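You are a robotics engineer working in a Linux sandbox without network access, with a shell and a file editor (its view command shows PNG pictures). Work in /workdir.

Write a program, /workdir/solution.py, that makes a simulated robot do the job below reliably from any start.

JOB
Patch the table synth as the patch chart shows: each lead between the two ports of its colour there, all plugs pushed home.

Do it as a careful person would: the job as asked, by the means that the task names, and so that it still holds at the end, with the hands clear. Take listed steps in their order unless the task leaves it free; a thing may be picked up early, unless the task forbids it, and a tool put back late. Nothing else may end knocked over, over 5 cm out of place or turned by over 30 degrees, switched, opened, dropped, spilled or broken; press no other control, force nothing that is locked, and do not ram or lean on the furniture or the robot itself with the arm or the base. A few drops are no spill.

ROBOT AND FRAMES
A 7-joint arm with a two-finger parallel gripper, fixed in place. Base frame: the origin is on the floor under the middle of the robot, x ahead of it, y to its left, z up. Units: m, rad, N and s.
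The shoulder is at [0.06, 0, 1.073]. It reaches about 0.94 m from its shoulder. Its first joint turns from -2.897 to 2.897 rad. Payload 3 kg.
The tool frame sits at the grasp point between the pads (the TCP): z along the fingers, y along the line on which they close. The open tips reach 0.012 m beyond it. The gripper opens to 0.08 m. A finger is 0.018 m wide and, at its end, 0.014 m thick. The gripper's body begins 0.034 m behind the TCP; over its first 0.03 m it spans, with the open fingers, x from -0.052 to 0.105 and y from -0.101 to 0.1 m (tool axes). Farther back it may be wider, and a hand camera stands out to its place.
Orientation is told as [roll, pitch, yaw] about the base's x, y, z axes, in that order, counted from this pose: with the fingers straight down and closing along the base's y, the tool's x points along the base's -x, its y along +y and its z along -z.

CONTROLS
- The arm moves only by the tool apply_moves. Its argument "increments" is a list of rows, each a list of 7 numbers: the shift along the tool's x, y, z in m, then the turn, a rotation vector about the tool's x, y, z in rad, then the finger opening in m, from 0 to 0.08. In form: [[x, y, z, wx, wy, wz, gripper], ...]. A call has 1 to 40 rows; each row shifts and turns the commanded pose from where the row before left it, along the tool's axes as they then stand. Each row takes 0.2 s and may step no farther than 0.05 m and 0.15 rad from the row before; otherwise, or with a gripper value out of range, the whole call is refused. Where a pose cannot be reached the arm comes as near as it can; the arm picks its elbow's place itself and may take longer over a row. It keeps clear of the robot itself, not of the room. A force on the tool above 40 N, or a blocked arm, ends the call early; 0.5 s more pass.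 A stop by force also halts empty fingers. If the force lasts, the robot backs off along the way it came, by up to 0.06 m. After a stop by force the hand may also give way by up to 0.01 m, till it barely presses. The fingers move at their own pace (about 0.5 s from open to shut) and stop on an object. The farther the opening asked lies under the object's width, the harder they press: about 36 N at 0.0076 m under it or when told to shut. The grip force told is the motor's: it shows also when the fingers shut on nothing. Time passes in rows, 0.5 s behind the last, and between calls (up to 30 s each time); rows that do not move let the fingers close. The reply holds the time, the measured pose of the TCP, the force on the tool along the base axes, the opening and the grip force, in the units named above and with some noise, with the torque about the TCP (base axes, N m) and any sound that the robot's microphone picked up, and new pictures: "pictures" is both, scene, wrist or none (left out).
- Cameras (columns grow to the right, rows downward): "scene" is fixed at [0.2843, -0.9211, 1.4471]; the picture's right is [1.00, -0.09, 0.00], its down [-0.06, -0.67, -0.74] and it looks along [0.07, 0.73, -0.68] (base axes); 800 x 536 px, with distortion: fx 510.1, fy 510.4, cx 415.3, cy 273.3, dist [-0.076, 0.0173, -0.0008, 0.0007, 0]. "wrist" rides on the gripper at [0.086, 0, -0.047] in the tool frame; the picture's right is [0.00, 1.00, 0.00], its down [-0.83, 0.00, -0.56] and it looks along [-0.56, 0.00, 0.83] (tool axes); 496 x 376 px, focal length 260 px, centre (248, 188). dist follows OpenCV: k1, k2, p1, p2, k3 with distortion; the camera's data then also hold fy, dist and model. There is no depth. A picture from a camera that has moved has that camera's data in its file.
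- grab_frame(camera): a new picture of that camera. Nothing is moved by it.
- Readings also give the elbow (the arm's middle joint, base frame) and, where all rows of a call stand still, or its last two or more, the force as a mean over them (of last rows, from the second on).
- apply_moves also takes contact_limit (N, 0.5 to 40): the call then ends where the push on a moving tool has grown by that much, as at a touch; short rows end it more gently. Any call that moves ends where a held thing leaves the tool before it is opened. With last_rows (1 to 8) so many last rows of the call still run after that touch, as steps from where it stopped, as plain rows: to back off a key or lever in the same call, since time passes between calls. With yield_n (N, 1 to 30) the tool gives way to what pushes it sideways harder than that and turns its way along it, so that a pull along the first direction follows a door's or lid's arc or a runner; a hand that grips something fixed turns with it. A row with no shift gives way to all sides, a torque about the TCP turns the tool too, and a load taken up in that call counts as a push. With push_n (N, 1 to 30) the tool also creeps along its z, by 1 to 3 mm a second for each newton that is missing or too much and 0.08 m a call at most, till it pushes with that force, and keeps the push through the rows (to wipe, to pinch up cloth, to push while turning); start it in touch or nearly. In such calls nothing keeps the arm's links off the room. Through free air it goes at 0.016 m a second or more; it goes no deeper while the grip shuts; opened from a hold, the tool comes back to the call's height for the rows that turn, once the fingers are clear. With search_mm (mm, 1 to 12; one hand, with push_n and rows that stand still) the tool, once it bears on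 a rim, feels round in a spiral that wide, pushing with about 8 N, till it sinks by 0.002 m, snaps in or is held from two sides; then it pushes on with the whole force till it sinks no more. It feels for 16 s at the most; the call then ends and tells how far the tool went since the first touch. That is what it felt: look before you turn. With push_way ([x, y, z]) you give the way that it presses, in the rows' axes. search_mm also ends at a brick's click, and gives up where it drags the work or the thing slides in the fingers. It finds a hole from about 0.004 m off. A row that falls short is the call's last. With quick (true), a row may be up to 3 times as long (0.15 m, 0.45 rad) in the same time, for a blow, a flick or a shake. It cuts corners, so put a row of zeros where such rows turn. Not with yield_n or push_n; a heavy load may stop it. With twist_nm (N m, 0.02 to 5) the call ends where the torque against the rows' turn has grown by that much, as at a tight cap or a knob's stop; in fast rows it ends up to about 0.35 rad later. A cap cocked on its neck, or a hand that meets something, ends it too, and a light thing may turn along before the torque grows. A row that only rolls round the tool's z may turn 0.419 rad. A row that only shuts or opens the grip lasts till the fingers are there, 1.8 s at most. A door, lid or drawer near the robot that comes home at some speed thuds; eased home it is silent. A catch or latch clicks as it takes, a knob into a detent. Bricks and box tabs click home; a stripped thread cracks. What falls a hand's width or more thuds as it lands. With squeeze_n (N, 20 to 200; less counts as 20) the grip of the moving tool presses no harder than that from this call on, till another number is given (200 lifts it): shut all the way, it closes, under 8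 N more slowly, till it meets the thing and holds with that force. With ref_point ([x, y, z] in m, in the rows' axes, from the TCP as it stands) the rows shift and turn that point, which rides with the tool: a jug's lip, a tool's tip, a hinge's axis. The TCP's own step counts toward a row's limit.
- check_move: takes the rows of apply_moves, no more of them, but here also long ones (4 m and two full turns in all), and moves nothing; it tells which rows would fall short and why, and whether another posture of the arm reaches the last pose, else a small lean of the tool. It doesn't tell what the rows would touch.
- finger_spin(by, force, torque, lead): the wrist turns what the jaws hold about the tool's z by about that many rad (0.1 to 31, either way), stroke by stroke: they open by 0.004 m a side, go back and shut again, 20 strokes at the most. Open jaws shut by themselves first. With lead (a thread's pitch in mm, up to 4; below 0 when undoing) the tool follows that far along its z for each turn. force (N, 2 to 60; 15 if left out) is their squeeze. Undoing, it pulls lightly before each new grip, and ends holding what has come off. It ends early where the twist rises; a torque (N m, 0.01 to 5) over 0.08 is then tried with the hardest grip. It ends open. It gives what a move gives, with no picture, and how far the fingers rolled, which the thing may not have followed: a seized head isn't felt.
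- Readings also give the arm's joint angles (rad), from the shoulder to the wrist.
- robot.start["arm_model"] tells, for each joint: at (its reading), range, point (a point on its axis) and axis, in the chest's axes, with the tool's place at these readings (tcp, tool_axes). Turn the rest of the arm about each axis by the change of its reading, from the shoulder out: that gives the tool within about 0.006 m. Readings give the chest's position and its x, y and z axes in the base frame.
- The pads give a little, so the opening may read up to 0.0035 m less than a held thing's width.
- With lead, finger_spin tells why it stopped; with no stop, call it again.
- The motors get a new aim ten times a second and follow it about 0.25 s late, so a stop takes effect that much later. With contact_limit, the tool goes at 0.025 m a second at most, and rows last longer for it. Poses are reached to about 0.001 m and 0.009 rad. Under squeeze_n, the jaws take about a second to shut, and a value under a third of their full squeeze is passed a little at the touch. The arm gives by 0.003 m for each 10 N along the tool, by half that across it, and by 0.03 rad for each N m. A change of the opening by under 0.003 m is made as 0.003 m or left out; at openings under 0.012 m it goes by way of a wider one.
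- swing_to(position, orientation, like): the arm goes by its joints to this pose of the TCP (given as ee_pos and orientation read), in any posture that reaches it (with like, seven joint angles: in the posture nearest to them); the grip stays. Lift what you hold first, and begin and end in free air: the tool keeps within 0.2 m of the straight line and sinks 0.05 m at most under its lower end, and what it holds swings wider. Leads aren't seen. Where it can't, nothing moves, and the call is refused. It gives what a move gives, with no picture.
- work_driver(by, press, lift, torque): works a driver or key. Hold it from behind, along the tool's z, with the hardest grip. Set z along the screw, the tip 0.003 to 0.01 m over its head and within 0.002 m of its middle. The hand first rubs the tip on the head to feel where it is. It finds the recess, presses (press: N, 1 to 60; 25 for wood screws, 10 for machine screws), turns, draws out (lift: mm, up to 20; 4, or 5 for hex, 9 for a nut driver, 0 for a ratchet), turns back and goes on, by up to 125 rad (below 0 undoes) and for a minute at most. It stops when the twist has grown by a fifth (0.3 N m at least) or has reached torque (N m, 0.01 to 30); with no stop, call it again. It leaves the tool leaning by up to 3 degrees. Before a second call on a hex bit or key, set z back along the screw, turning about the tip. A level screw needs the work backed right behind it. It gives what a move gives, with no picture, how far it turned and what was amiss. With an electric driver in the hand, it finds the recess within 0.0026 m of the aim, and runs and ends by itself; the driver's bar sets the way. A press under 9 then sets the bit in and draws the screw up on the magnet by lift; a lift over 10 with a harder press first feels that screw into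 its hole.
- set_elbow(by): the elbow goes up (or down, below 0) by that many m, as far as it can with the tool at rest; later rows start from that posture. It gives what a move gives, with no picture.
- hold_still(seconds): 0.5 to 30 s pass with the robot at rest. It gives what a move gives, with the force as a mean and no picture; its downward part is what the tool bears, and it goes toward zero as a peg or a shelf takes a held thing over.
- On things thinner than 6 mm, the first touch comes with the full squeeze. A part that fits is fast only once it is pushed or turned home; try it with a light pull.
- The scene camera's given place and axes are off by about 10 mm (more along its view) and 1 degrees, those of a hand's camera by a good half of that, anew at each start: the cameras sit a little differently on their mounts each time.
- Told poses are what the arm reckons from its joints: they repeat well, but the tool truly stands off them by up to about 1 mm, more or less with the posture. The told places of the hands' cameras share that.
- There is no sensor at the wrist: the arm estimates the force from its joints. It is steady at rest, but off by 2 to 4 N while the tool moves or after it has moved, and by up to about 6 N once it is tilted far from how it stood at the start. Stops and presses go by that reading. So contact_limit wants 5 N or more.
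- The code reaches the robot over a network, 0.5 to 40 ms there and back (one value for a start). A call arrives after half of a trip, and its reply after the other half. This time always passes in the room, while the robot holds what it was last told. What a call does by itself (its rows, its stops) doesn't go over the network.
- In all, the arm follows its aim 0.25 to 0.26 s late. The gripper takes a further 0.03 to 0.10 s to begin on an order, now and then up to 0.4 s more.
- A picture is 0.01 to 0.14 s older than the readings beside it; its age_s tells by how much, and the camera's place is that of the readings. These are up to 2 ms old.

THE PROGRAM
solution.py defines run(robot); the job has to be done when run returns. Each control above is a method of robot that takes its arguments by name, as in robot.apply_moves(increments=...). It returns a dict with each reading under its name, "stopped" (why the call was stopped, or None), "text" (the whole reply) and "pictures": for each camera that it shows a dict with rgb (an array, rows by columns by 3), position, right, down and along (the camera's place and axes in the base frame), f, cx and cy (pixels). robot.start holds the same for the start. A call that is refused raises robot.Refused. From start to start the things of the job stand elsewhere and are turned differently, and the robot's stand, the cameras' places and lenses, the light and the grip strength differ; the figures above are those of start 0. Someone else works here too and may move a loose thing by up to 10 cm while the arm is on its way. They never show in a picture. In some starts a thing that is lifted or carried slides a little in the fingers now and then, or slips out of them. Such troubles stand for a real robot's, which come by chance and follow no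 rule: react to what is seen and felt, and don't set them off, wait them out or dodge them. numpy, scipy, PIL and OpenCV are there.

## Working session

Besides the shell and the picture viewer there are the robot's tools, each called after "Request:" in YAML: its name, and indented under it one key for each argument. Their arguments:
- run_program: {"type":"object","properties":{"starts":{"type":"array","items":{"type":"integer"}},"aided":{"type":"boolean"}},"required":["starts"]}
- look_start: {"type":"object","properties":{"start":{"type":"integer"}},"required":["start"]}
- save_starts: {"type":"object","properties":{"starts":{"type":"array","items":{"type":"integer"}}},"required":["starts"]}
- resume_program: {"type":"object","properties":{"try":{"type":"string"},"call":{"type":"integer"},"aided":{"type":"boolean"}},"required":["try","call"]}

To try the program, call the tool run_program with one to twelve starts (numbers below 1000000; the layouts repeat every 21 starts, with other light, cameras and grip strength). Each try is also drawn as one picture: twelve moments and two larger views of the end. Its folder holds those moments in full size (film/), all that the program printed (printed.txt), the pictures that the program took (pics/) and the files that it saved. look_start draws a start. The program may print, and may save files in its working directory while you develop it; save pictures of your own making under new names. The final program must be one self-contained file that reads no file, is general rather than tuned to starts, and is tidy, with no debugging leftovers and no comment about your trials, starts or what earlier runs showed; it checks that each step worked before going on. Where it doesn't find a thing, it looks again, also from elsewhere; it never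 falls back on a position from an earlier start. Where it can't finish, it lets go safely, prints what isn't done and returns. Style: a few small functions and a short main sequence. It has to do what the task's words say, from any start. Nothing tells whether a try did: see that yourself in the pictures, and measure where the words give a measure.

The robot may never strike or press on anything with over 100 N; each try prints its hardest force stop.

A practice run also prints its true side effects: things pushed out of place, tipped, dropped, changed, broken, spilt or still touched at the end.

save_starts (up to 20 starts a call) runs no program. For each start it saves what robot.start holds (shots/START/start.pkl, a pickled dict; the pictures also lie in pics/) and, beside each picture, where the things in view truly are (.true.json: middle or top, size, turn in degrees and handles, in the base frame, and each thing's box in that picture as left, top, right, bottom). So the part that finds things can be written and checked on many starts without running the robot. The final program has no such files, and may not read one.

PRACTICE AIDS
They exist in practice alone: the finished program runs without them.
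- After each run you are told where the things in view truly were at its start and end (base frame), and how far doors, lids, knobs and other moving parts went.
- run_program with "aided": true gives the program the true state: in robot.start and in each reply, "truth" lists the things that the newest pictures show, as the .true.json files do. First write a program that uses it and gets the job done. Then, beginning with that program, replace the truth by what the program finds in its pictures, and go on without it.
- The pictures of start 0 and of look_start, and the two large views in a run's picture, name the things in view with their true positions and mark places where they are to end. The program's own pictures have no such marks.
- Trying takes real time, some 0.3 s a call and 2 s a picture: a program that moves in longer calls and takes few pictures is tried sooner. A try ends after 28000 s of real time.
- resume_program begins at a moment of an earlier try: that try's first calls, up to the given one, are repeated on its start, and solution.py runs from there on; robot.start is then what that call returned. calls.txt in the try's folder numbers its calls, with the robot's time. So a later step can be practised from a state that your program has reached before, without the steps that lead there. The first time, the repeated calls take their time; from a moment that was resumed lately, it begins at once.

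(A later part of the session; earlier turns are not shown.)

View /workdir/v/a.png

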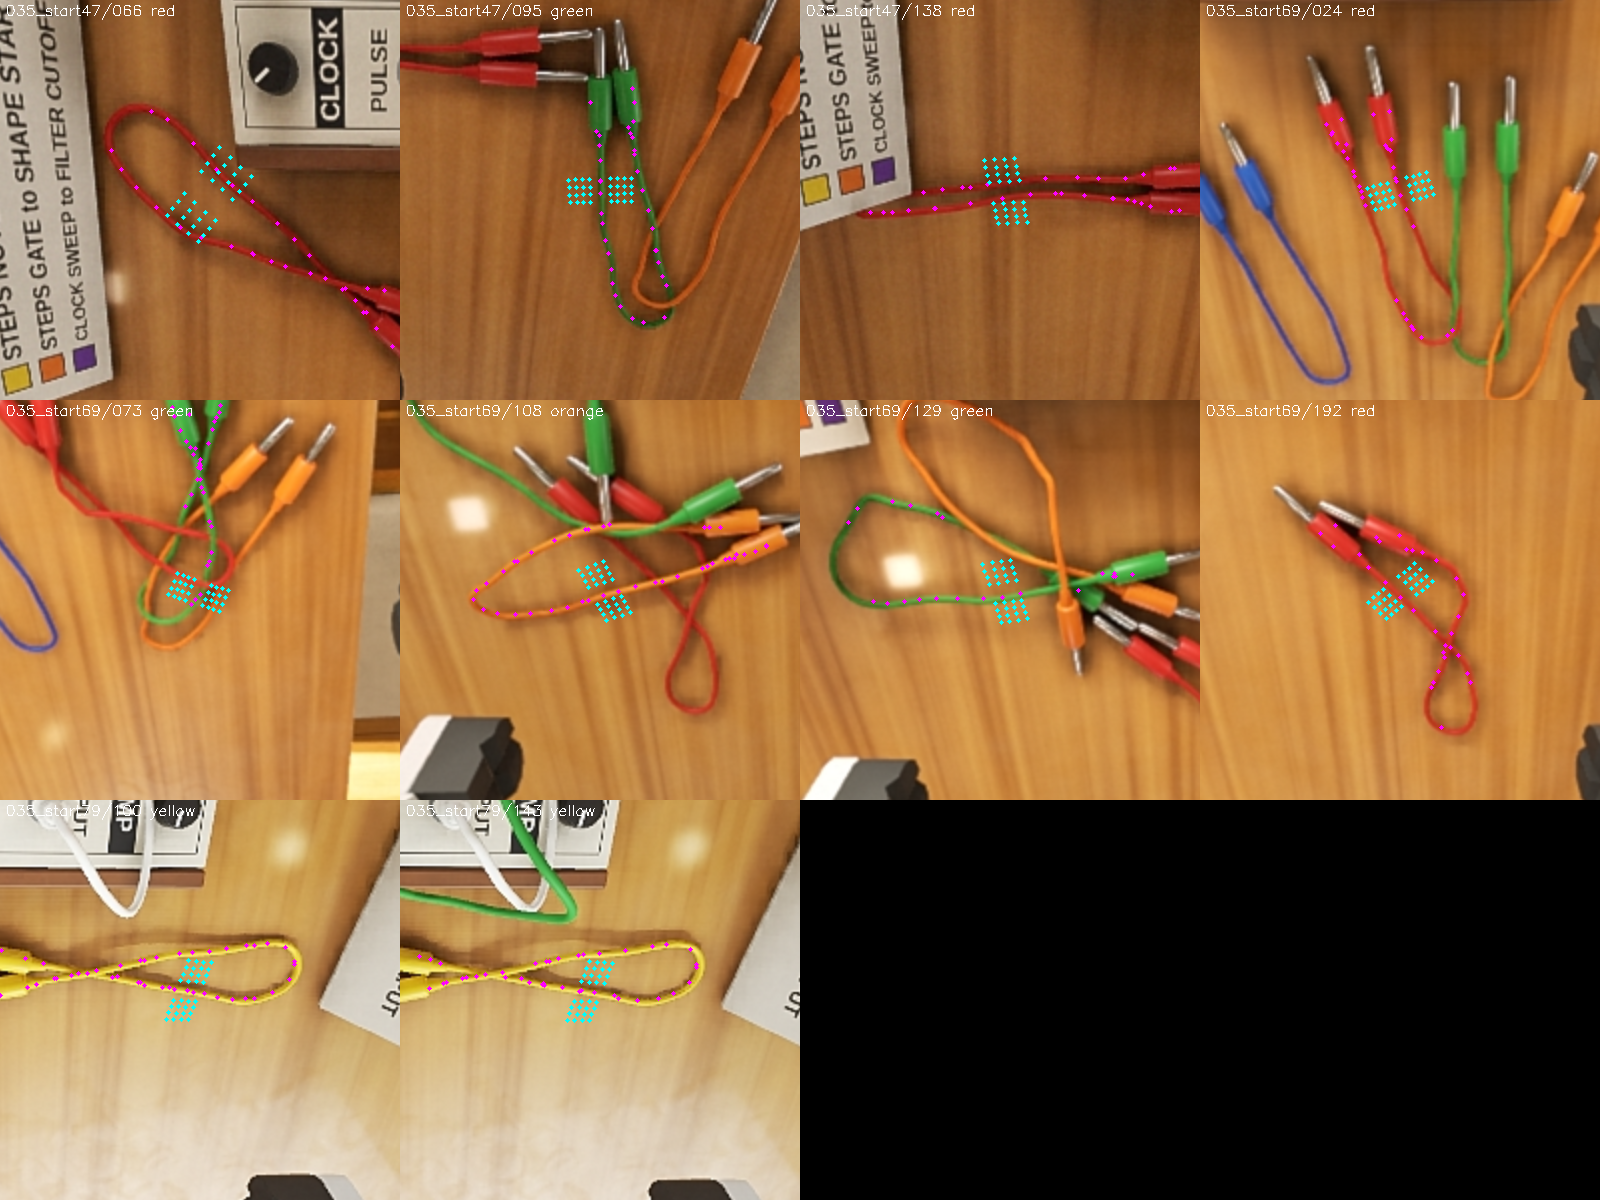

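```bash
cd /workdir && wc -l src/*.py && cat src/e_job.py
```

```text
  151 src/a_geo.py
  218 src/b_see.py
  109 src/c_plug.py
  163 src/d_arm.py
  570 src/e_job.py
   68 src/z_dbg.py
 1279 total
# ---------------------------------------------------------------- the job

class Job:
    def __init__(self, robot):
        self.arm = Arm(robot)
        self.panel = self.chart = None
        self.face = self.white = None     # the panel's print and the colour of its paper
        self.patch = {}           # colour: its two ports
        self.seated = {}          # port that holds its plug: whether that snapped home
        self.loose = {}           # colour: its loose plugs as last seen
        self.lanes = None         # where on the table plugs lay at first, in the panel's frame
        self.missed = []          # poses in which a grasp failed

    @property
    def table(self):
        return self.panel.origin[2] - SYNTH_HEIGHT

    def hole(self, port):
        return self.panel.out(GRID[PORTS.index(port)] * PORT_PITCH)

    # ---- keeping clear

    def distance(self, points):
        """How far points are from the synth, its knobs, the seated plugs and the chart."""
        boxes = [(self.panel, [-0.07, -END_WALL, -0.1], [0.13, END_WALL, 0]),
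                 (self.panel, [0.099, -0.133, 0], [0.123, 0.133, 0.014]),
                 (self.chart, [-0.01, -0.22, -0.15], [0.31, 0.22, 0.004])]
        boxes += [(level(self.hole(port)), [-0.007, -0.007, 0], [0.007, 0.007, 0.047]) for port in self.seated]
        gaps = [np.maximum(low - local, local - high).max(-1) for frame, low, high in boxes for local in [frame.into(points)]]
        return np.min(gaps, 0)

    def clearance(self, pose, opening):
        """The room round the hand; the fingers may come a little closer than its other parts."""
        hand, tips = tool(pose).out(HAND), tool(pose).out(fingers(opening))
        return min(self.distance(hand).min(), hand[:, 2].min() - self.table, self.distance(tips).min() + 0.003)

    def route(self, goal):
        """Poses that lead up, across and down to the goal, as low as is safe."""
        start = self.arm.pose
        for height in self.table + np.array([0.21, 0.26, 0.31, 0.37]):
            ends = [raised(pose, max(height - pose[2], 0)) for pose in (start, goal)]
            across = [within_reach(pose) for pose in np.linspace(*ends, int(length((goal - start)[:2]) / 0.1) + 2)]
            if self.chart is None or all(self.clearance(pose, OPEN) > 0.015 for pose in np.linspace(across[:-1], across[1:], 4)[1:-1].reshape(-1, 6)):
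                break
        return across + [goal]

    def travel(self, goal, slack=0.02):
        """Goes to the goal; with a lead in the hand it goes by feel, in case a cord has caught."""
        pace = dict(step=0.025, contact_limit=12) if self.arm.opening == SHUT else dict(step=0.045)
        if not self.arm.carry(*self.route(goal), **pace):
            raise Trouble("the arm was stopped on its way")
        if not self.arm.arrived(goal, slack):
            raise Trouble("the arm falls short of a pose")

    def come_free(self):
        """Rises out of the cords' reach by feel; a loop that has caught on a pad is slackened and drawn off sideways."""
        arm = self.arm
        for aside in [(0, 0), (0, 0.12), (0, -0.12), (0.12, 0), (-0.12, 0), (0, 0.15), (0, -0.15)]:
            high = level(np.r_[arm.pose[:2], self.table + 0.3], arm.pose[5]).out([*aside, 0])
            if arm.feel(within_reach(np.r_[high, 0, 0, arm.pose[5]]), 10):
                return
            slack = self.panel.out(np.clip(self.panel.into(arm.pose[:3]), [0, -0.09, 0.13], [0, 0.09, 0.13]))
            arm.feel(np.r_[slack, 0, 0, arm.pose[5]], 14)
        raise Snared

    # ---- looking

    def find_synth(self):
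        """Finds the panel, and measures the hand camera's mounting error on its rings."""
        arm = self.arm
        arm.go(within_reach(np.r_[arm.pose[:2], 1.12, 0, 0, arm.pose[5]]))
        for radius, angle in product((0.47, 0.56, 0.4), np.radians([10, 45, -25, 75, -55])):
            arm.go(looking(heading(angle) * radius + 0.775 * UP, 0.45, angle, 0.5))
            view = arm.look()
            grid = find_port_grid(view, 0.775)
            if grid:
                break
        else:
            raise Trouble("the synth is not in sight")
        slack = np.r_[[0.1] * 4, [0.03] * 3, [0.04] * 3]
        shots = [(view.picture, ring_pixels(view, grid, 0.006))]
        panel, mount = fit_panel(shots, level(grid.origin, grid.yaw), arm.mount, slack)
        for yaw, pitch in ((-1.3, 0.2), (0, 0), (1.4, 0.5)):
            arm.go(looking(panel.origin, 0.24, panel.yaw + yaw, pitch))
            view = View(arm.look().picture, mount)
            shots.append((view.picture, ring_pixels(view, panel, 0.02)))
            panel, mount = fit_panel(shots, panel, mount, slack)
        if min(len(rings) for _, rings in shots) < len(PORTS) / 2:
            raise Trouble("the ports do not show clearly")
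        self.panel, arm.mount, self.white = panel, mount, paper_white(view, panel)
        self.face = panel_print(View(shots[2][0], mount), panel)

    def read_chart(self):
        target, yaw = self.panel.out([0.3, 0, 0.09]), self.panel.yaw
        for distance, aside in ((0.4, 0), (0.34, 0), (0.38, 0.12), (0.38, -0.12), (0.3, 0)):
            self.arm.go(looking(target + self.panel.axes[:, 1] * aside, distance, yaw, -0.1))
            view = self.arm.look()
            fit, chart = find_chart(view, self.panel)
            patch, clearness = read_patch(view, chart)
            if fit > 0.4 and clearness > 0.4 and patch == self.patch:
                self.chart = chart
                return
            if fit > 0.3:
                target, yaw, self.patch = chart.out([CHART_RISE, 0, 0]), chart.yaw, patch
        raise Trouble("the chart cannot be read")

    def check_panel(self, view):
        """Tells whether the panel shows where it should; then updates its place from the free ports' rings."""
        rings = ring_pixels(view, self.panel, 0.005)
        free = [number for number, port in enumerate(PORTS) if port not in self.seated]
        in_view = (abs(view.pixel(self.panel.out(GRID[free] * PORT_PITCH)) - [248, 138]) < [236, 126]).all(1)
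        if not rings or len(rings.keys() & free) < in_view.sum() / 2:
            fit, panel = find_print(view, self.panel, self.face)
            if fit < 0.15 or length(panel.origin - self.panel.origin) > 0.005:
                return False
        slack = np.r_[0.01, 0.01, 0, 0.003, np.zeros(6)]
        self.panel, _ = fit_panel([(view.picture, rings)], self.panel, self.arm.mount, slack)
        return True

    def track_synth(self):
        """Finds the panel anew by its print, in case it has been moved."""
        for distance in (0.36, 0.44):
            view, = self.survey(self.panel.origin, self.panel.yaw, distance, [(0, 0.4)])
            fit, panel = find_print(view, self.panel, self.face)
            if fit > 0.35:
                self.panel = panel
                self.check_panel(view)
                return
        raise Trouble("the synth is not in sight")

    def check_ports(self):
        """Makes sure that no port has lost its plug: an empty one shows its dark hole."""
        for view in self.survey(self.panel.origin, self.panel.yaw, 0.3, ((-0.04, 0.45), (0.04, 0.2))):
            for number, middle in ring_pixels(view, self.panel, 0.003).items():
                _, saturation, brightness = tint(cv2.getRectSubPix(view.rgb, (1, 1), tuple(middle)), self.white)
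                if PORTS[number] in self.seated and brightness < -1.5 and saturation < 0.45:
                    del self.seated[PORTS[number]]

    def outward(self, side):
        return self.panel.yaw + side * np.pi / 2

    def survey(self, spot, yaw, distance=0.3, stands=((-0.06, 0.55), (0.06, 0.55))):
        """Views of a place on the table, from stands given as a shift sideways and a pitch."""
        self.arm.opening, views = OPEN, []
        for aside, pitch in stands:
            pose = looking(np.r_[spot[:2], self.table] + aside * heading(yaw + np.pi / 2), distance, yaw, pitch)
            while self.clearance(pose, OPEN) < 0.025:
                pose = within_reach(raised(pose, 0.02))
            self.travel(pose, 0.15)
            views.append(self.arm.look())
        return views

    def sights(self, colour, views):
        return [(view, likeness(view.rgb, self.white, colour)) for view in views]

    def may_lie(self, colour, point):
        """Whether a loose plug of this lead can be at this point."""
        gaps = {port: length(point - self.hole(port) - 0.017 * UP) for port in self.seated}
        return (self.distance(point) > 0 and point[2] > self.table - 0.005 and length(point - self.panel.origin) < 0.55
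                and all(0.02 < gap < (CORD_LENGTH + 0.05 if port in self.patch[colour] else 1) for port, gap in gaps.items()))

    def loose_plugs(self, colour, views):
        found = [fit for fit in find_plugs(self.sights(colour, views), self.table) if self.may_lie(colour, fit[1][:3])]
        return [(score, plug) for score, plug in found[:len(self.free_ports(colour))] if score > 0.75 * found[0][0]]

    def find_leads(self, colours):
        """Looks at the table on both sides of the synth and notes where these leads' loose plugs lie."""
        found = {colour: [] for colour in colours}
        for side in (1, -1):
            views = self.survey(self.panel.out([0.03, side * 0.26, 0]), self.outward(side), 0.36)
            for colour in colours:
                found[colour] = max(found[colour], self.loose_plugs(colour, views), key=lambda fits: sum(score - 0.4 for score, _ in fits))
        self.loose.update({colour: [plug for _, plug in found[colour]] for colour in colours})

    def free_ports(self, colour):
        return [port for port in self.patch[colour] if port not in self.seated]

    # ---- taking hold

    def clutter(self, views):
        """A function that tells how much of the loose leads shows where the fingers would come down."""
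        colours = [colour for colour in self.patch if colour != "white" or self.free_ports(colour)]
        shown = [(view, np.max([likeness(view.rgb, self.white, colour) for colour in colours], 0)) for view in views]

        def under(pose, opening):
            tips = np.array(list(product(np.linspace(-0.009, 0.009, 7), both(*opening / 2 + np.linspace(0.001, 0.015, 7)), [0.005])))
            return np.min([view.sample(like, tool(pose).out(tips)[None]) for view, like in shown], 0).mean()
        return under

    def best_grasp(self, grasps, views, crowded):
        """The reachable one of (cost, pose, opening, ...) that costs least, with clutter and lack of room counted in."""
        under, rated = self.clutter(views), []
        for cost, pose, opening, *rest in sorted(grasps, key=lambda grasp: grasp[0]):
            if len(rated) > 9 and cost > rated[9][0]:
                break
            shifted = [(under(other, opening) + 5 * abs(aside), other) for aside in (0, -0.0025, 0.0025)
                       for other in [pose + np.r_[aside * tool(pose).axes[:, 1], 0, 0, 0]]]
            crowding, pose = min(shifted, key=lambda choice: choice[0])
            room = self.clearance(pose, opening)
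            cost += 14 * crowding + ramp(room, 0.014, 0.004) + sum(2 * ramp(length((pose - other)[:3]), 0.02, 0) for other in self.missed)
            cost += 4 * ramp(abs(pose[5] - easy_yaw(pose[5], pose[:3])), 0.25, 0.65) + 2 * ramp(abs(stretch(pose) - 0.475), 0.2, 0.245)
            if room > 0.004 and crowding < crowded:
                rated = sorted(rated + [(cost, pose, opening, *rest)], key=lambda grasp: grasp[0])
        for _, pose, *rest in rated[:16]:
            if self.arm.reaches(*self.route(pose)):
                return pose, *rest
        raise Awkward("there is no room for the fingers")

    def locate(self, colour):
        """Looks at the lead's loose plugs, where they were last and else anywhere, till it finds a way to take one."""
        for again in (False, True):
            if again or not self.loose[colour]:
                self.find_leads([colour])
            for last in self.loose[colour]:
                views = self.survey(last[:3], last[3] + np.pi)
                with suppress(Awkward):
                    return self.best_grasp(plug_grasps([plug for _, plug in self.loose_plugs(colour, views)]), views, 0.13)
        raise Awkward("no plug lies free")

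    def take(self, pose, sink=0.0):
        """Lowers the fingers to the pose, and by as much farther as they are free to sink, and shuts them gently."""
        arm = self.arm
        if not arm.arrived(raised(pose, 0.08), 0.04):
            self.travel(within_reach(raised(pose, 0.08)))
        self.missed.append(pose)
        arm.settle(raised(pose, 0.08))
        if not (arm.feel(raised(pose, 0.008), 8) and arm.feel(raised(pose, -sink), 7, 0.002)):
            if arm.pose[2] - pose[2] > 0.005:
                raise Awkward("something lies in the fingers' way")
            arm.lift_off()
        arm.grip(SHUT, squeeze_n=20)

    def pick(self, colour):
        """Looks closely at a plug and takes it by its barrel; gives how it lies in the tool frame."""
        arm = self.arm
        pose, _, aimed, _ = self.locate(colour)
        arm.opening = 0.05
        self.travel(within_reach(raised(pose, 0.13) + np.r_[tool(pose).axes[:2, 1] * 0.05, 0, 0, 0, 0]))
        views = [arm.look()]
        arm.go(within_reach(raised(pose, 0.08)))
        views.append(arm.look())
        near = [plug for _, plug in self.loose_plugs(colour, views) if length(plug[:3] - aimed[:3]) < 0.02]
        if not near:
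            raise Trouble("a plug is no longer where it was")
        pose, arm.opening, _, held = self.best_grasp(plug_grasps(near), views, 0.087)
        self.take(pose)
        arm.rise(0.04, step=0.01)
        if not arm.holds_plug():
            raise Trouble("the fingers missed a plug")
        self.missed.pop()
        return held

    # ---- turning it upright

    def arc(self, x, side, point, way):
        """Poses that swing the hand over the pin's tip while that rests on an end wall, at this x of the panel."""
        inward, facing = -side * self.panel.axes[:, 1], np.sign(way[0])
        dip = np.arctan2(way[2], abs(way[0]))
        first, spot = np.clip(0.4, dip, dip + 0.25), self.panel.out([x, side * END_WALL, -0.012])
        poses = []
        for done in np.linspace(0, 1, 9):
            angle = first + (np.pi / 2 - first) * done
            place = spot - inward * (PIN_RADIUS * np.sin(angle) + TO_TIP * np.cos(angle)) + UP * TO_TIP * np.sin(angle)
            held = point * [1 - done, 0, 1] - [CREEP * facing * done, 0, 0]
            poses.append(placing(held, place, bearing(-facing * inward), facing * (dip - first) * (1 - done)))
        return [poses[0] - np.r_[0.007 * inward, 0, 0, 0]] + poses

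    def meet_wall(self, side, point, way):
        """Lowers the held plug in front of a free stretch of an end wall; gives the arc that turns it there."""
< truncated lines 278-298 >
...es[-1], 0.006):
            raise Trouble("a plug was not turned upright")
        arm.go(arm.pose + np.r_[side * 0.003 * self.panel.axes[:, 1], 0, 0, 0], raised(arm.pose, 0.03), step=0.01)
        arm.grip(SHUT, squeeze_n=200)
        if not arm.holds_plug():
            raise Trouble("a plug slipped out")
        return np.array([-CREEP * np.sign(way[0]), 0, point[2] + TO_TIP])

    # ---- plugging it in

    def measure_tip(self, port, tip, yaw):
        """Finds the pin's tip in the tool frame: its z from a touch beside the port, its line of sight from pictures."""
        arm, shots = self.arm, []

        def beside(height):
            return placing(tip + [0, 0.012, 0], self.hole(port) + height * UP, yaw)

        def look():
            shots.append((arm.look(), tool(arm.pose)))
            return self.check_panel(shots[-1][0])

        self.travel(beside(0.1))
        if not look():
            raise Trouble("the ports are not where they were")
        arm.go(beside(0.016), step=0.012)
        if arm.feel(beside(-0.018), step=0.004):
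            raise Trouble("a plug does not stand in the fingers")
        tip = np.array([tip[0], 0, arm.pose[2] - self.panel.origin[2]])
        for height in (0.045, 0.016):
            arm.go(beside(height), step=0.012)
            look()
        clearness, y, end = find_pin(shots, tip[0], tip[2] + 0.0016)
        eye = shots[-1][1].into(shots[-1][0].camera.origin)
        ray = np.array([tip[0], y, end - 0.0016]) - eye
        found = eye + ray * (tip[2] - eye[2]) / ray[2]
        if not arm.holds_plug() or abs(found[0] - tip[0]) > 0.018 and clearness > 0.3:
            raise Trouble("a plug does not stand in the fingers")
        return found if clearness > 0.3 else tip

    def sweep(self, port, tip, yaw, radius):
        """Leads the pin round the port just over the panel, so that no cord stays under the plug's shoulder."""
        offsets = [*(radius * heading(np.linspace(0.5, 2.5, 9) * np.pi)), np.zeros(3)]
        self.arm.go(*(placing(tip + offset, self.hole(port) + 0.0025 * UP, yaw) for offset in offsets), step=0.01)

    def depth(self, tip):
        return self.panel.origin[2] - tool(self.arm.pose).out(tip)[2]

    def enter(self, port, tip, yaw, pitch):
        """Sets the pin into the port, feeling round it where the first try meets the panel; tells whether it is in."""
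        arm = self.arm
        for aside in [(0, 0), (0.0025, 0), (-0.0025, 0), (0, 0.002), (0, -0.002)]:
            arm.settle(placing(tip + [*aside, 0], self.hole(port) + 0.006 * UP, yaw, pitch))
            arm.rise(-0.024, step=0.004, contact_limit=6)
            if not arm.holds_plug():
                raise Trouble("a plug slipped out")
            if self.depth(tip) < 0.004:
                arm.press(10)
            if self.depth(tip) > 0.004:
                return True
            arm.rise(0.01)

    def work_in(self, port, tip):
        """Works the pin half way down its port, rocking it where it wedges."""
        arm, hole = self.arm, self.hole(port)
        roll, pitch, yaw = arm.pose[3:]
        leans = [(0.08, 0), (-0.08, 0), (0.17, 0), (-0.17, 0), (0, 0.05), (0, -0.05), (0, 0)]
        while arm.holds_plug() and leans and self.depth(tip) < 0.015:
            if not arm.press(14) and arm.holds_plug():
                arm.press(14, placing(tool(arm.pose).into(hole), hole, yaw, *np.add((pitch, roll), leans.pop(0))))

    def twist(self, port, force):
        """Turns the plug to and fro in its port under a push (or pull), which then meets less friction."""
        hole, (roll, pitch, yaw) = self.hole(port), self.arm.pose[3:]
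        held = tool(self.arm.pose).into(hole)
        self.arm.press(force, *(placing(held, hole, yaw + by, pitch, roll) for by in (0.26, -0.26, 0.26, -0.26, 0)))

    def push_home(self, port, tip):
        """Pushes the plug down, only a little harder than it resists, till it snaps in; twists it where it sticks."""
        arm, twists = self.arm, 0
        self.work_in(port, tip)
        while arm.holds_plug() and not arm.snapped and twists < 3 and 0.012 < self.depth(tip) < 0.035:
            before = self.depth(tip)
            arm.press(np.clip(arm.reading["force"][2] + 19, 19, 29))
            if not arm.snapped and self.depth(tip) - before < 0.0025:
                self.twist(port, 28)
                twists += 1
        arm.ease()

    def pull_out(self, port, tip):
        """Twists a plug out of its port, too gently to lift the synth; tells whether it came, and else pushes it back."""
        for _ in range(10):
            self.twist(port, -9)
            if self.depth(tip) < 0.003:
                return True
        self.push_home(port, tip)

    def regrip(self, port):
        """Takes hold of a plug that has left the fingers and stands in its port; gives about where its tip is."""
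        arm = self.arm
        pose = placing(np.zeros(3), self.hole(port) + 0.044 * UP, arm.pose[5])
        arm.grip(EASED)
        arm.go(np.r_[arm.pose[:2], pose[2] + 0.035, arm.pose[3:]], raised(pose, 0.035), step=0.01)
        arm.feel(pose, 8)
        arm.grip(SHUT)
        if not arm.holds_plug():
            arm.grip(EASED)
            raise Trouble("a plug slipped out")
        return np.array([0, 0, 0.056])

    def plug_in(self, port, expected):
        """Plugs the upright plug in; one that does not snap home is drawn out and tried again."""
        arm = self.arm
        arm.snapped, yaw = False, easy_yaw(arm.pose[5], self.hole(port))
        for radius in (0.011, 0.02, 0.026, 0.026):
            tip = self.measure_tip(port, expected, yaw)
            self.sweep(port, tip, yaw, radius)
            if not self.enter(port, tip, yaw, np.clip((expected[0] - tip[0]) / tip[2], -0.15, 0.15)):
                continue
            self.push_home(port, tip)
            if not arm.snapped and not arm.holds_plug():
                tip = expected = self.regrip(port)
                self.push_home(port, tip)
            if arm.snapped or not self.pull_out(port, tip):
                self.seated[port] = arm.snapped
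                arm.grip(EASED)
                arm.rise(0.06)
                return self.come_free()
        raise Trouble("a plug does not go home")

    # ---- laying leads on the table

    def side_of(self, point):
        return np.sign(self.panel.into(point[:3])[1])

    def landing(self, ports, side, skip=None):
        """A rating, a port and the freest place within a cord's reach of it to lay a plug that comes from this side."""
        others = np.array([plug[:3] - heading(plug[3]) * back for colour, plugs in self.loose.items() if colour != skip
                           for plug in plugs for back in np.arange(-0.05, 0.2, 0.01)] + [np.zeros(3)])
        rated = []
        for port, to, aside in product(ports, (1, -1), np.linspace(-0.6, 0.6, 19)):
            way, lanes = heading(self.outward(to) + aside), np.r_[self.lanes[self.lanes[:, 1] * to > 0, 0], -0.02, 0.08]
            spot = np.r_[self.hole(port)[:2], self.table] + LAID_OUT * way
            (x, y, _), radius = self.panel.into(spot), length((spot - SHOULDER)[:2])
            room = length(others[:, None] - spot - np.linspace(-0.03, 0.09, 7)[:, None] * way).min()
            faults = [0.1 * abs(x - lanes.mean()), 0.3 * max(radius - 0.66, 0.38 - radius, 0), max(radius - 0.71, 0), 0.015 * (to != side),
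                      2 * max(lanes.min() + 0.08 - x, x - lanes.max(), 0), 0.5 * max(to * y - END_WALL - 0.16, 0),
                      max(0.11 - self.distance(spot + 0.03 * UP), 0)]
            rated.append((min(room, 0.08) - sum(faults), port, spot))
        return max(rated, key=lambda rating: rating[0])

    def laying(self, port, spot, hang, yaw, pitch=0.0):
        """Poses that lift a plug, whose tip hangs so far under the fingers, and lay it on the spot, tail toward the port."""
        start, way = self.arm.pose, heading(bearing(spot - self.hole(port)))
        foot, side = spot + 0.065 * way, self.side_of(start)
        beside = side == self.side_of(spot) and abs(self.panel.into(start[:3])[1]) > END_WALL
        top = np.r_[start[:2], self.table + hang + (0.06 if beside else 0.19)]
        top += heading(self.outward(side)) * 0.1 * (hang == CORD_LENGTH)
        points = [*np.linspace(top, np.r_[foot[:2], top[2]], 4), foot + (hang + 0.03) * UP]
        points += [foot + 0.96 * hang * (UP * np.cos(angle) - way * np.sin(angle)) for angle in np.linspace(0.1, 1, 6)]
        shares = ramp(np.arange(len(points)), 0, 3)
        yaws = start[5] + shares * (hanging(foot, yaw)[5] - start[5])
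        return [pose for pose in map(hanging, points, yaws, shares * pitch) if self.clearance(pose, EASED) > 0.005]

    def lay_out(self, colour):
        """Lets the held lead's other plug down on a free place; gives the port for the held one."""
        arm = self.arm
        _, port, spot = self.landing(self.patch[colour], self.side_of(arm.pose), colour)
        yaw = bearing(spot - self.hole(port))
        poses = self.laying(port, spot, CORD_LENGTH, yaw)
        self.loose[colour] = [np.r_[spot, yaw, 0]]
        if not (arm.carry(poses[0], step=0.03, contact_limit=12) and arm.carry(*poses[1:5], step=0.03)
                and arm.go(poses[5], step=0.006) and arm.go(*poses[6:], step=0.02)):
            raise Trouble("a lead caught or slipped out")
        return port

    def put_down(self, colour, hang=0.065):
        """Lays the plug that is in or under the fingers on a free place, never pulling its cord taut, and lets go."""
        arm, side, tugs = self.arm, self.side_of(self.arm.pose), 0
        if arm.opening == SHUT and arm.reading["gripper_width"] > 0.001:
            ports = [port for port in self.patch[colour] if port in self.seated] or [(1, 1) if side > 0 else (4, 1)]
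            _, port, spot = self.landing(ports, side)
            outward = bearing(spot - self.hole(port))
            self.loose[colour] = [np.r_[spot, outward, 0]]
            anchor, slack = self.hole(port) + 0.06 * UP, min(TETHER, CORD_LENGTH + 0.04 - hang) if port in self.seated else 1
            yaw, pitch = (outward + np.pi, 0.5) if arm.holds_plug() else (arm.pose[5], 0)
            for pose in self.laying(port, spot, hang, yaw, pitch):
                pose[:3] = anchor + (pose[:3] - anchor) * min(1, slack / length(pose[:3] - anchor))
                back = arm.pose - pose
                if tugs < 3 and self.clearance(pose, EASED) > 0.005 and not arm.carry(pose, step=0.005, contact_limit=10, squeeze_n=20):
                    arm.go(arm.pose + back * 0.012 / max(length(back[:3]), 0.04), step=0.01)
                    slack, tugs = length(arm.pose[:3] - anchor), tugs + 1
        arm.grip(0.04)
        self.come_free()

    def tow(self, colour):
        """Takes a lead by its cord, near a plug that cannot be grasped where it lies, and lays that plug elsewhere."""
        ends = [plug[:3] for plug in self.loose[colour]]
        middle = (ends + [self.hole(port) for port in self.patch[colour] if port in self.seated] + [self.panel.origin])[0]
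        views = self.survey(middle, self.outward(self.side_of(middle)), 0.33, ((-0.07, 0.6), (0.07, 0.6), (0, 0.15)))
        parts = [plug[:3] + heading(*plug[3:]) * ahead for plugs in self.loose.values() for plug in plugs for ahead in (-0.01, 0.01, 0.03)]
        sights = self.sights(colour, views)
        pieces = [piece for piece in find_cord(sights, middle, self.table)
                  if self.distance(piece[:3]) > 0 and all(length(piece[:3] - part) > 0.022 for part in parts)]
        ends = ends or sorted((piece[:3] for piece in pieces), key=lambda point: length(point - middle))[-1:]
        floors = [self.table + SYNTH_HEIGHT * (self.distance(np.r_[piece[:2], self.table]) < 0.015) for piece in pieces]
        pose, self.arm.opening, hang = self.best_grasp(cord_grasps(pieces, floors, ends, sights), views, 1)
        self.take(pose, 0.005)
        if self.arm.reading["gripper_width"] < 0.001:
            raise Trouble("the fingers missed a cord")
        self.put_down(colour, hang)

    # ---- one plug after the other

    def readiness(self, colour):
        """Rates a half done lead highest, and the others by the room that their second plug would find."""
        if len(self.free_ports(colour)) == 1:
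            return 1
        return self.landing(self.patch[colour], self.side_of(self.loose[colour][0]), colour)[0] if self.loose[colour] else -1

    def patch_plug(self, colour):
        self.arm.unwind()
        tip = self.stand_up(*self.pick(colour))
        ports = self.free_ports(colour)
        self.plug_in(self.lay_out(colour) if len(ports) == 2 else ports[0], tip)
        if len(ports) == 1:
            self.loose[colour] = []

    def recover(self, colour):
        """Frees the hand, and makes sure of where the synth and the plugs are."""
        self.put_down(colour)
        self.track_synth()
        self.check_ports()
        self.find_leads(list(filter(self.free_ports, self.patch)))

    def attempt(self, step, *colour):
        """Runs a step; gives its trouble, if there was any."""
        try:
            step(*colour)
        except (Trouble, self.arm.robot.Refused) as trouble:
            print(*colour, trouble, sep=": ")
            return trouble

    def look_round(self):
        self.find_synth()
        self.read_chart()
        self.find_leads(self.patch)
        self.lanes = self.panel.into(np.reshape([plug[:3] for plugs in self.loose.values() for plug in plugs], (-1, 3)))

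    def patch_leads(self):
        failures = dict.fromkeys(self.patch, 0)
        while waiting := [colour for colour in self.patch if self.free_ports(colour) and failures[colour] < 5]:
            colour = max(waiting, key=lambda colour: self.readiness(colour) - 0.02 * failures[colour])
            trouble = self.attempt(self.patch_plug, colour)
            if trouble:
                failures[colour] += 1
                self.attempt(self.recover, colour)
            if isinstance(trouble, Awkward):
                self.attempt(self.tow, colour)
                self.attempt(self.recover, colour)

    def missing(self):
        if self.chart is None:
            return ["every lead"]
        return [f"{colour} at column {port[0] + 1}, row {port[1] + 1}"
                for colour, ports in self.patch.items() for port in ports if not self.seated.get(port)]

    def withdraw(self):
        self.arm.grip(OPEN)
        self.arm.go(within_reach(np.r_[self.arm.pose[:2], 1.1, 0, 0, self.arm.pose[5]]))


def run(robot):
    job = Job(robot)
    with suppress(Snared):
        lost = job.attempt(job.look_round) and job.attempt(job.look_round)
        for _ in range(2):
            if job.missing() and not lost:
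                job.patch_leads()
                job.attempt(job.check_ports)
        job.attempt(job.withdraw)
    print("Not done: " + "; ".join(job.missing()) if job.missing() else "All plugs are home.")
```

```bash
cd /workdir && cat src/a_geo.py src/d_arm.py
```

```text
"""Patches the table synth as its chart shows.

Each plug is picked off the table, turned upright in the fingers against the synth's end wall and pushed
into its port till it snaps. A pose is [x, y, z, roll, pitch, yaw]; the panel's x points away from the
robot, its y to the left.
"""
from contextlib import suppress
from itertools import product

import cv2
import numpy as np
from scipy.optimize import least_squares, linear_sum_assignment
from scipy.spatial.transform import Rotation

UP = np.array([0.0, 0.0, 1.0])
RANDOM = np.random.default_rng(0)

PORTS = list(product(range(6), range(3)))                     # column from the left, row from the back
GRID = np.array([[1 - row, 2.5 - column, 0] for column, row in PORTS])
PORT_PITCH, SYNTH_HEIGHT, END_WALL = 0.048, 0.045, 0.160
CHART_PITCH, CHART_RISE, CHART_LEAN = 0.045, 0.1545, np.radians(60)
CORD_LENGTH, BARREL_RADIUS, PIN_RADIUS = 0.36, 0.007, 0.00315
HUES = {"red": (-3, 22), "orange": (-54, 16), "yellow": (-86, 13),
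        "green": (-140, 32), "blue": (127, 28), "purple": (60, 28)}      # middle and half width, degrees
BACK, TO_TIP = 0.004, 0.051                                   # from the grasp to the barrel's middle and the pin's tip
CREEP = 0.0059                                                # how far a plug creeps in the fingers as it is turned
LAID_OUT, TETHER = 0.245, 0.265                               # from a lead's first port to its other plug: laid, at most
SHOULDER, WRIST_MIDDLE = np.array([0.06, 0, 1.073]), 0.78     # the wrist turns 2.86 rad either way from its middle
OPEN, EASED, SHUT = 0.08, 0.023, 0.0                          # finger openings


class Trouble(Exception):
    """A step did not work out."""


class Awkward(Trouble):
    """A plug cannot be taken where it lies."""


class Snared(Exception):
    """A cord holds the hand, so that any further move would drag the synth."""


# ---------------------------------------------------------------- geometry

class Frame:
    def __init__(self, origin, axes):
        self.origin, self.axes = np.asarray(origin, float), axes
        self.yaw = np.arctan2(axes[1, 0], axes[0, 0])

    def out(self, local):
        return self.origin + np.asarray(local) @ self.axes.T

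    def into(self, world):
        return (np.asarray(world) - self.origin) @ self.axes


def turn(vector):
    return Rotation.from_rotvec(vector).as_matrix()


def level(origin, yaw=0.0):
    return Frame(origin, turn(yaw * UP))


def tool(pose):
    return Frame(pose[:3], Rotation.from_euler("xyz", pose[3:]).as_matrix() * [-1, 1, -1])


def placing(local, point, yaw, pitch=0.0, roll=0.0):
    """The pose that brings a point of the tool frame to a point of the room, in the wrist's range of yaw."""
    middle = bearing(point - SHOULDER) + WRIST_MIDDLE
    angles = [roll, pitch, middle + wrap(yaw - middle)]
    return np.r_[point - tool(np.r_[0, 0, 0, angles]).out(local), angles]


def looking(point, distance, yaw, pitch):
    """The pose from which the hand camera shows a point clear of the fingers."""
    seen = np.array([0.086, 0, -0.047]) + distance * np.array([-0.5, 0, 0.866])
    return within_reach(placing(seen, point, easy_yaw(yaw, point), pitch))


def easy_yaw(yaw, point):
    """The nearest yaw that keeps the wrist well off its stops at this point."""
    middle = bearing(point - SHOULDER) + WRIST_MIDDLE
    return middle + np.clip(wrap(yaw - middle), -2.2, 2.2)


def stretch(pose):
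    """How far the wrist is from the shoulder; the arm manages 0.21 to 0.72 m."""
    x, y, z = tool(pose).into(SHOULDER)
    return np.hypot(np.hypot(x, y) - 0.088, z + 0.207)


def within_reach(pose):
    """The pose, shifted toward or away from the robot till it is easy to reach."""
    away = np.r_[heading(bearing(pose[:3] - SHOULDER)), 0, 0, 0]
    shifted = (pose + shift * away for shift in sorted(np.arange(-20, 13) * 0.01, key=abs))
    return next((pose for pose in shifted if 0.245 < stretch(pose) < 0.69), pose)


def hanging(point, yaw, pitch=0.0):
    """A pose that dangles a lead from a point; the fingers lean outward where that is far."""
    lean = 0.6 * ramp(stretch(np.r_[point, 0, 0, yaw]), 0.62, 0.76)
    aside = bearing(point - SHOULDER) - yaw
    pitch = min(pitch - lean * np.cos(aside), 0.7)
    return within_reach(placing(np.zeros(3), point, easy_yaw(yaw, point), pitch, lean * np.sin(aside)))


def raised(pose, by):
    return pose + np.r_[by * UP, 0, 0, 0]


def heading(azimuth, rise=0.0):
    return np.stack([np.cos(azimuth) * np.cos(rise), np.sin(azimuth) * np.cos(rise), np.sin(rise) + 0 * azimuth], -1)


def bearing(vector):
    return np.arctan2(vector[1], vector[0])


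def wrap(angle):
    return (angle + np.pi) % (2 * np.pi) - np.pi


def length(vectors):
    return np.linalg.norm(vectors, axis=-1)


def ramp(x, low, high):
    return np.clip((x - low) / (high - low), 0, 1)


def both(*values):
    return np.r_[values, -np.array(values)]


def lattice(frame, half, step):
    u, v = (np.arange(-round(h / step), round(h / step) + 1) * step for h in half)
    return frame.out(np.stack([*np.meshgrid(u, v, indexing="ij"), np.zeros((len(u), len(v)))], -1))


def climb(score, start, spread, rounds=12, tries=60):
    """Maximises score, which rates many rows of parameters at once, by shrinking random steps."""
    best = np.array(start, float)
    for k in range(rounds):
        near = best + RANDOM.normal(size=(tries, len(best))) * spread * 0.8 ** k * (np.arange(tries) > 0)[:, None]
        best = near[np.argsort(-score(near))[:5]].mean(0)
    return float(score(best[None])[0]), best


# ---------------------------------------------------------------- the arm

class Arm:
    def __init__(self, robot):
        self.robot, self.opening, self.mount, self.snapped = robot, OPEN, np.zeros(6), False
        self.note(robot.start)

    def note(self, reading):
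        self.reading = reading
        self.snapped |= "snap" in str(reading.get("heard"))
        self.pose = placing(np.zeros(3), np.array(reading["ee_pos"]), *reading["orientation"][::-1])
        if reading is not self.robot.start:
            self.pose[5] = self.yaw + wrap(self.pose[5] - self.yaw)
        self.yaw = self.pose[5]
        return reading

    def rows(self, poses, step, swing=0.13):
        rows, last = [], self.pose
        for pose in poses:
            count = int(max(length((pose - last)[:3]) / step, abs(pose - last)[3:].sum() / swing)) + 1
            frames = [tool(last + (pose - last) * k / count) for k in range(count + 1)]
            rows += [[*a.into(b.origin), *Rotation.from_matrix(a.axes.T @ b.axes).as_rotvec()] for a, b in zip(frames, frames[1:])]
            last = pose
        return rows

    def send(self, rows, **options):
        """Runs rows of six numbers; tells whether nothing stopped them."""
        for first in range(0, len(rows), 40):
            increments = [[*map(float, row), self.opening] for row in rows[first:first + 40]]
            self.yaw -= sum(row[5] for row in increments)
            if self.note(self.robot.apply_moves(increments=increments, **options))["stopped"] or self.cramped():
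                break
        return not self.reading["stopped"]

    def go(self, *poses, step=0.04, **options):
        return self.send(self.rows(poses, step) + [[0] * 6], **options)

    def arrived(self, pose, slack):
        return length((pose - self.pose)[:3]) < slack and abs(pose - self.pose)[3:].max() < 20 * slack

    def settle(self, pose):
        for _ in range(3):
            if not self.arrived(pose, 0.0006):
                self.go(pose)
        if not self.arrived(pose, 0.004):
            raise Trouble("the arm falls short of a pose")

    def cramped(self):
        return "robot's body" in self.reading["text"]

    def swing(self, point):
        """Brings the tool to this point by the joints, with the elbow on top."""
        joints, facing = self.reading["joint angles"], bearing(point - SHOULDER)
        plain = [facing, 0, 0, joints[3], 0, joints[5], facing - self.pose[5]]
        with suppress(self.robot.Refused):
            self.note(self.robot.swing_to(position=point.tolist(), orientation=self.reading["orientation"], like=[*map(float, plain)]))

    def carry(self, *poses, **options):
        """Goes through poses in free air, swinging out of a posture in which it cannot go on."""
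        done = self.go(*poses, **options)
        if self.cramped():
            self.swing(within_reach(raised(self.pose, max(0.95 - self.pose[2], 0.02)))[:3])
            nearest = length(np.array(poses)[:, :3] - self.pose[:3]).argmin()
            done = self.go(*poses[nearest:], **options)
        return done

    def unwind(self):
        """Undoes a twist of the upper arm against the shoulder, high up where the two turn about one axis."""
        if abs(self.reading["joint angles"][2]) > 0.9:
            facing = bearing(self.pose[:3] - SHOULDER)
            pose = np.r_[SHOULDER + 0.56 * heading(facing) + 0.08 * UP, 0, 0, facing + WRIST_MIDDLE]
            self.carry(within_reach(np.r_[self.pose[:2], pose[2:]]), pose)
            self.swing(SHOULDER + 0.42 * heading(facing) + 0.13 * UP)

    def rise(self, by, step=0.02, **options):
        return self.go(raised(self.pose, by), step=step, **options)

    def feel(self, pose, force=6, step=0.005):
        """Goes slowly to the pose; tells whether it got there without a touch."""
        return self.go(pose, step=step, contact_limit=force)

    def press(self, force, *poses):
        """Presses down (or pulls up) while going slowly to the poses, or else giving way sideways; tells whether it sank."""
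        before, way = self.pose[2], -np.sign(force) * UP @ tool(self.pose).axes
        options = dict(push_n=float(abs(force)), push_way=way.tolist(), **({} if poses else {"yield_n": 3}))
        self.send(self.rows(poses, 0.001) or [[0] * 6] * 5, **options)
        return before - self.pose[2] > 0.001

    def ease(self):
        """Takes back half of a push; taking back all of it could end in a pull."""
        self.rise(0.00015 * self.reading["force"][2])

    def lift_off(self):
        """Rises just clear of what the fingers bear on, so that they do not scrape as they shut."""
        clear = self.pose[2] + 0.0005
        for _ in range(8):
            if self.pose[2] < clear:
                self.rise(0.0008)

    def reaches(self, *poses):
        rows = [[*map(float, row), self.opening] for row in self.rows(poses, 0.3, 0.8)]
        return "would fall short" not in self.robot.check_move(increments=rows)

    def grip(self, opening, **options):
        self.opening = opening
        self.send([[0] * 6] * 5, **options)

    def holds_plug(self):
        return self.opening == SHUT and 0.0108 < self.reading["gripper_width"] < 0.0152

    def look(self):
        return View(self.robot.grab_frame(camera="wrist")["pictures"]["wrist"], self.mount)


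def shell(low, high, spacing):
    """Points on the faces of a box."""
    points = np.array(list(product(*(np.linspace(a, b, int((b - a) / spacing) + 2) for a, b in zip(low, high)))))
    return points[((points == low) | (points == high)).any(1)]


HAND = np.vstack([shell([-0.032, -0.103, -0.13], [0.032, 0.103, -0.034], 0.01),      # body
                  shell([-0.052, -0.03, -0.085], [-0.032, 0.03, -0.042], 0.01),      # connector
                  shell([0.032, -0.018, -0.09], [0.11, 0.018, -0.043], 0.01),        # camera
                  shell([0.11, -0.018, -0.09], [0.124, 0.018, -0.055], 0.01),
                  shell([-0.055, -0.055, -0.3], [0.055, 0.055, -0.13], 0.03)])       # wrist
FINGER = shell([-0.009, 0, -0.034], [0.009, 0.014, 0.012], 0.007)
FINGER[:, 1] *= 1 + 0.85 * ramp(FINGER[:, 2], 0.006, -0.034)


def fingers(opening):
    one = FINGER + [0, opening / 2, 0]
    return np.vstack([one, one * [1, -1, 1]])


def standing(pose, opening, height):
    """The pose, raised or lowered till the fingers' lowest point is at this height."""
    return raised(pose, height - tool(pose).out(fingers(opening))[:, 2].min())


def plug_grasps(plugs):
    """Ways to take plugs, as (cost, pose, opening, plug, (held point and pin's way in the tool frame))."""
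    for plug, flip, pitch, roll, skew in product(plugs, (0, 1), (0.35, 0.17, 0, -0.17), (0, -0.1, 0.1), (0, *both(0.25, 0.5))):
        way, opening = heading(plug[3], plug[4]), EASED + 0.018 * abs(skew)
        point = plug[:3] - BACK * way
        pose = standing(placing(np.zeros(3), point, plug[3] + np.pi * (1 - flip) + skew, pitch, roll), opening, point[2] - BARREL_RADIUS + 0.0015)
        held_way = (way @ tool(pose).axes) * [1, 0, 1]
        dip = np.arctan2(held_way[2], abs(held_way[0]))
        if dip > -0.03 and all(other is plug or length(other[:3] - plug[:3]) > 0.022 for other in plugs):
            cost = flip + abs(dip - 0.35) + 4 * abs(roll) + 2.5 * abs(skew)
            yield cost, pose, opening, plug, (tool(pose).into(point) * [1, 0, 1], held_way / length(held_way))


def cord_grasps(pieces, floors, ends, sights):
    """Ways to pinch a single strand of a cord near one of its ends, as (cost, pose, opening, length that will hang)."""
    for (piece, floor), flip, pitch, roll in product(zip(pieces, floors), (0, 1), (0, 0.3, -0.3), (0, 0.3, -0.3)):
        gap = min(length(end - piece[:3]) for end in ends)
        pose = placing(np.zeros(3), piece[:3], piece[3] + np.pi * flip, pitch, roll)
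        if roll == 0 or piece[2] > floor + 0.02:
            cost = 15 * abs(gap - 0.055) + abs(piece[4]) + abs(pitch) + abs(roll)
            cost += 20 * outline_score(sights, piece[None], BESIDE_CORD)[0] * (len(ends) > 1)
            yield cost, standing(pose, 0.014, max(piece[2] - 0.008, floor + 0.0015)), 0.014, gap + 0.055
```

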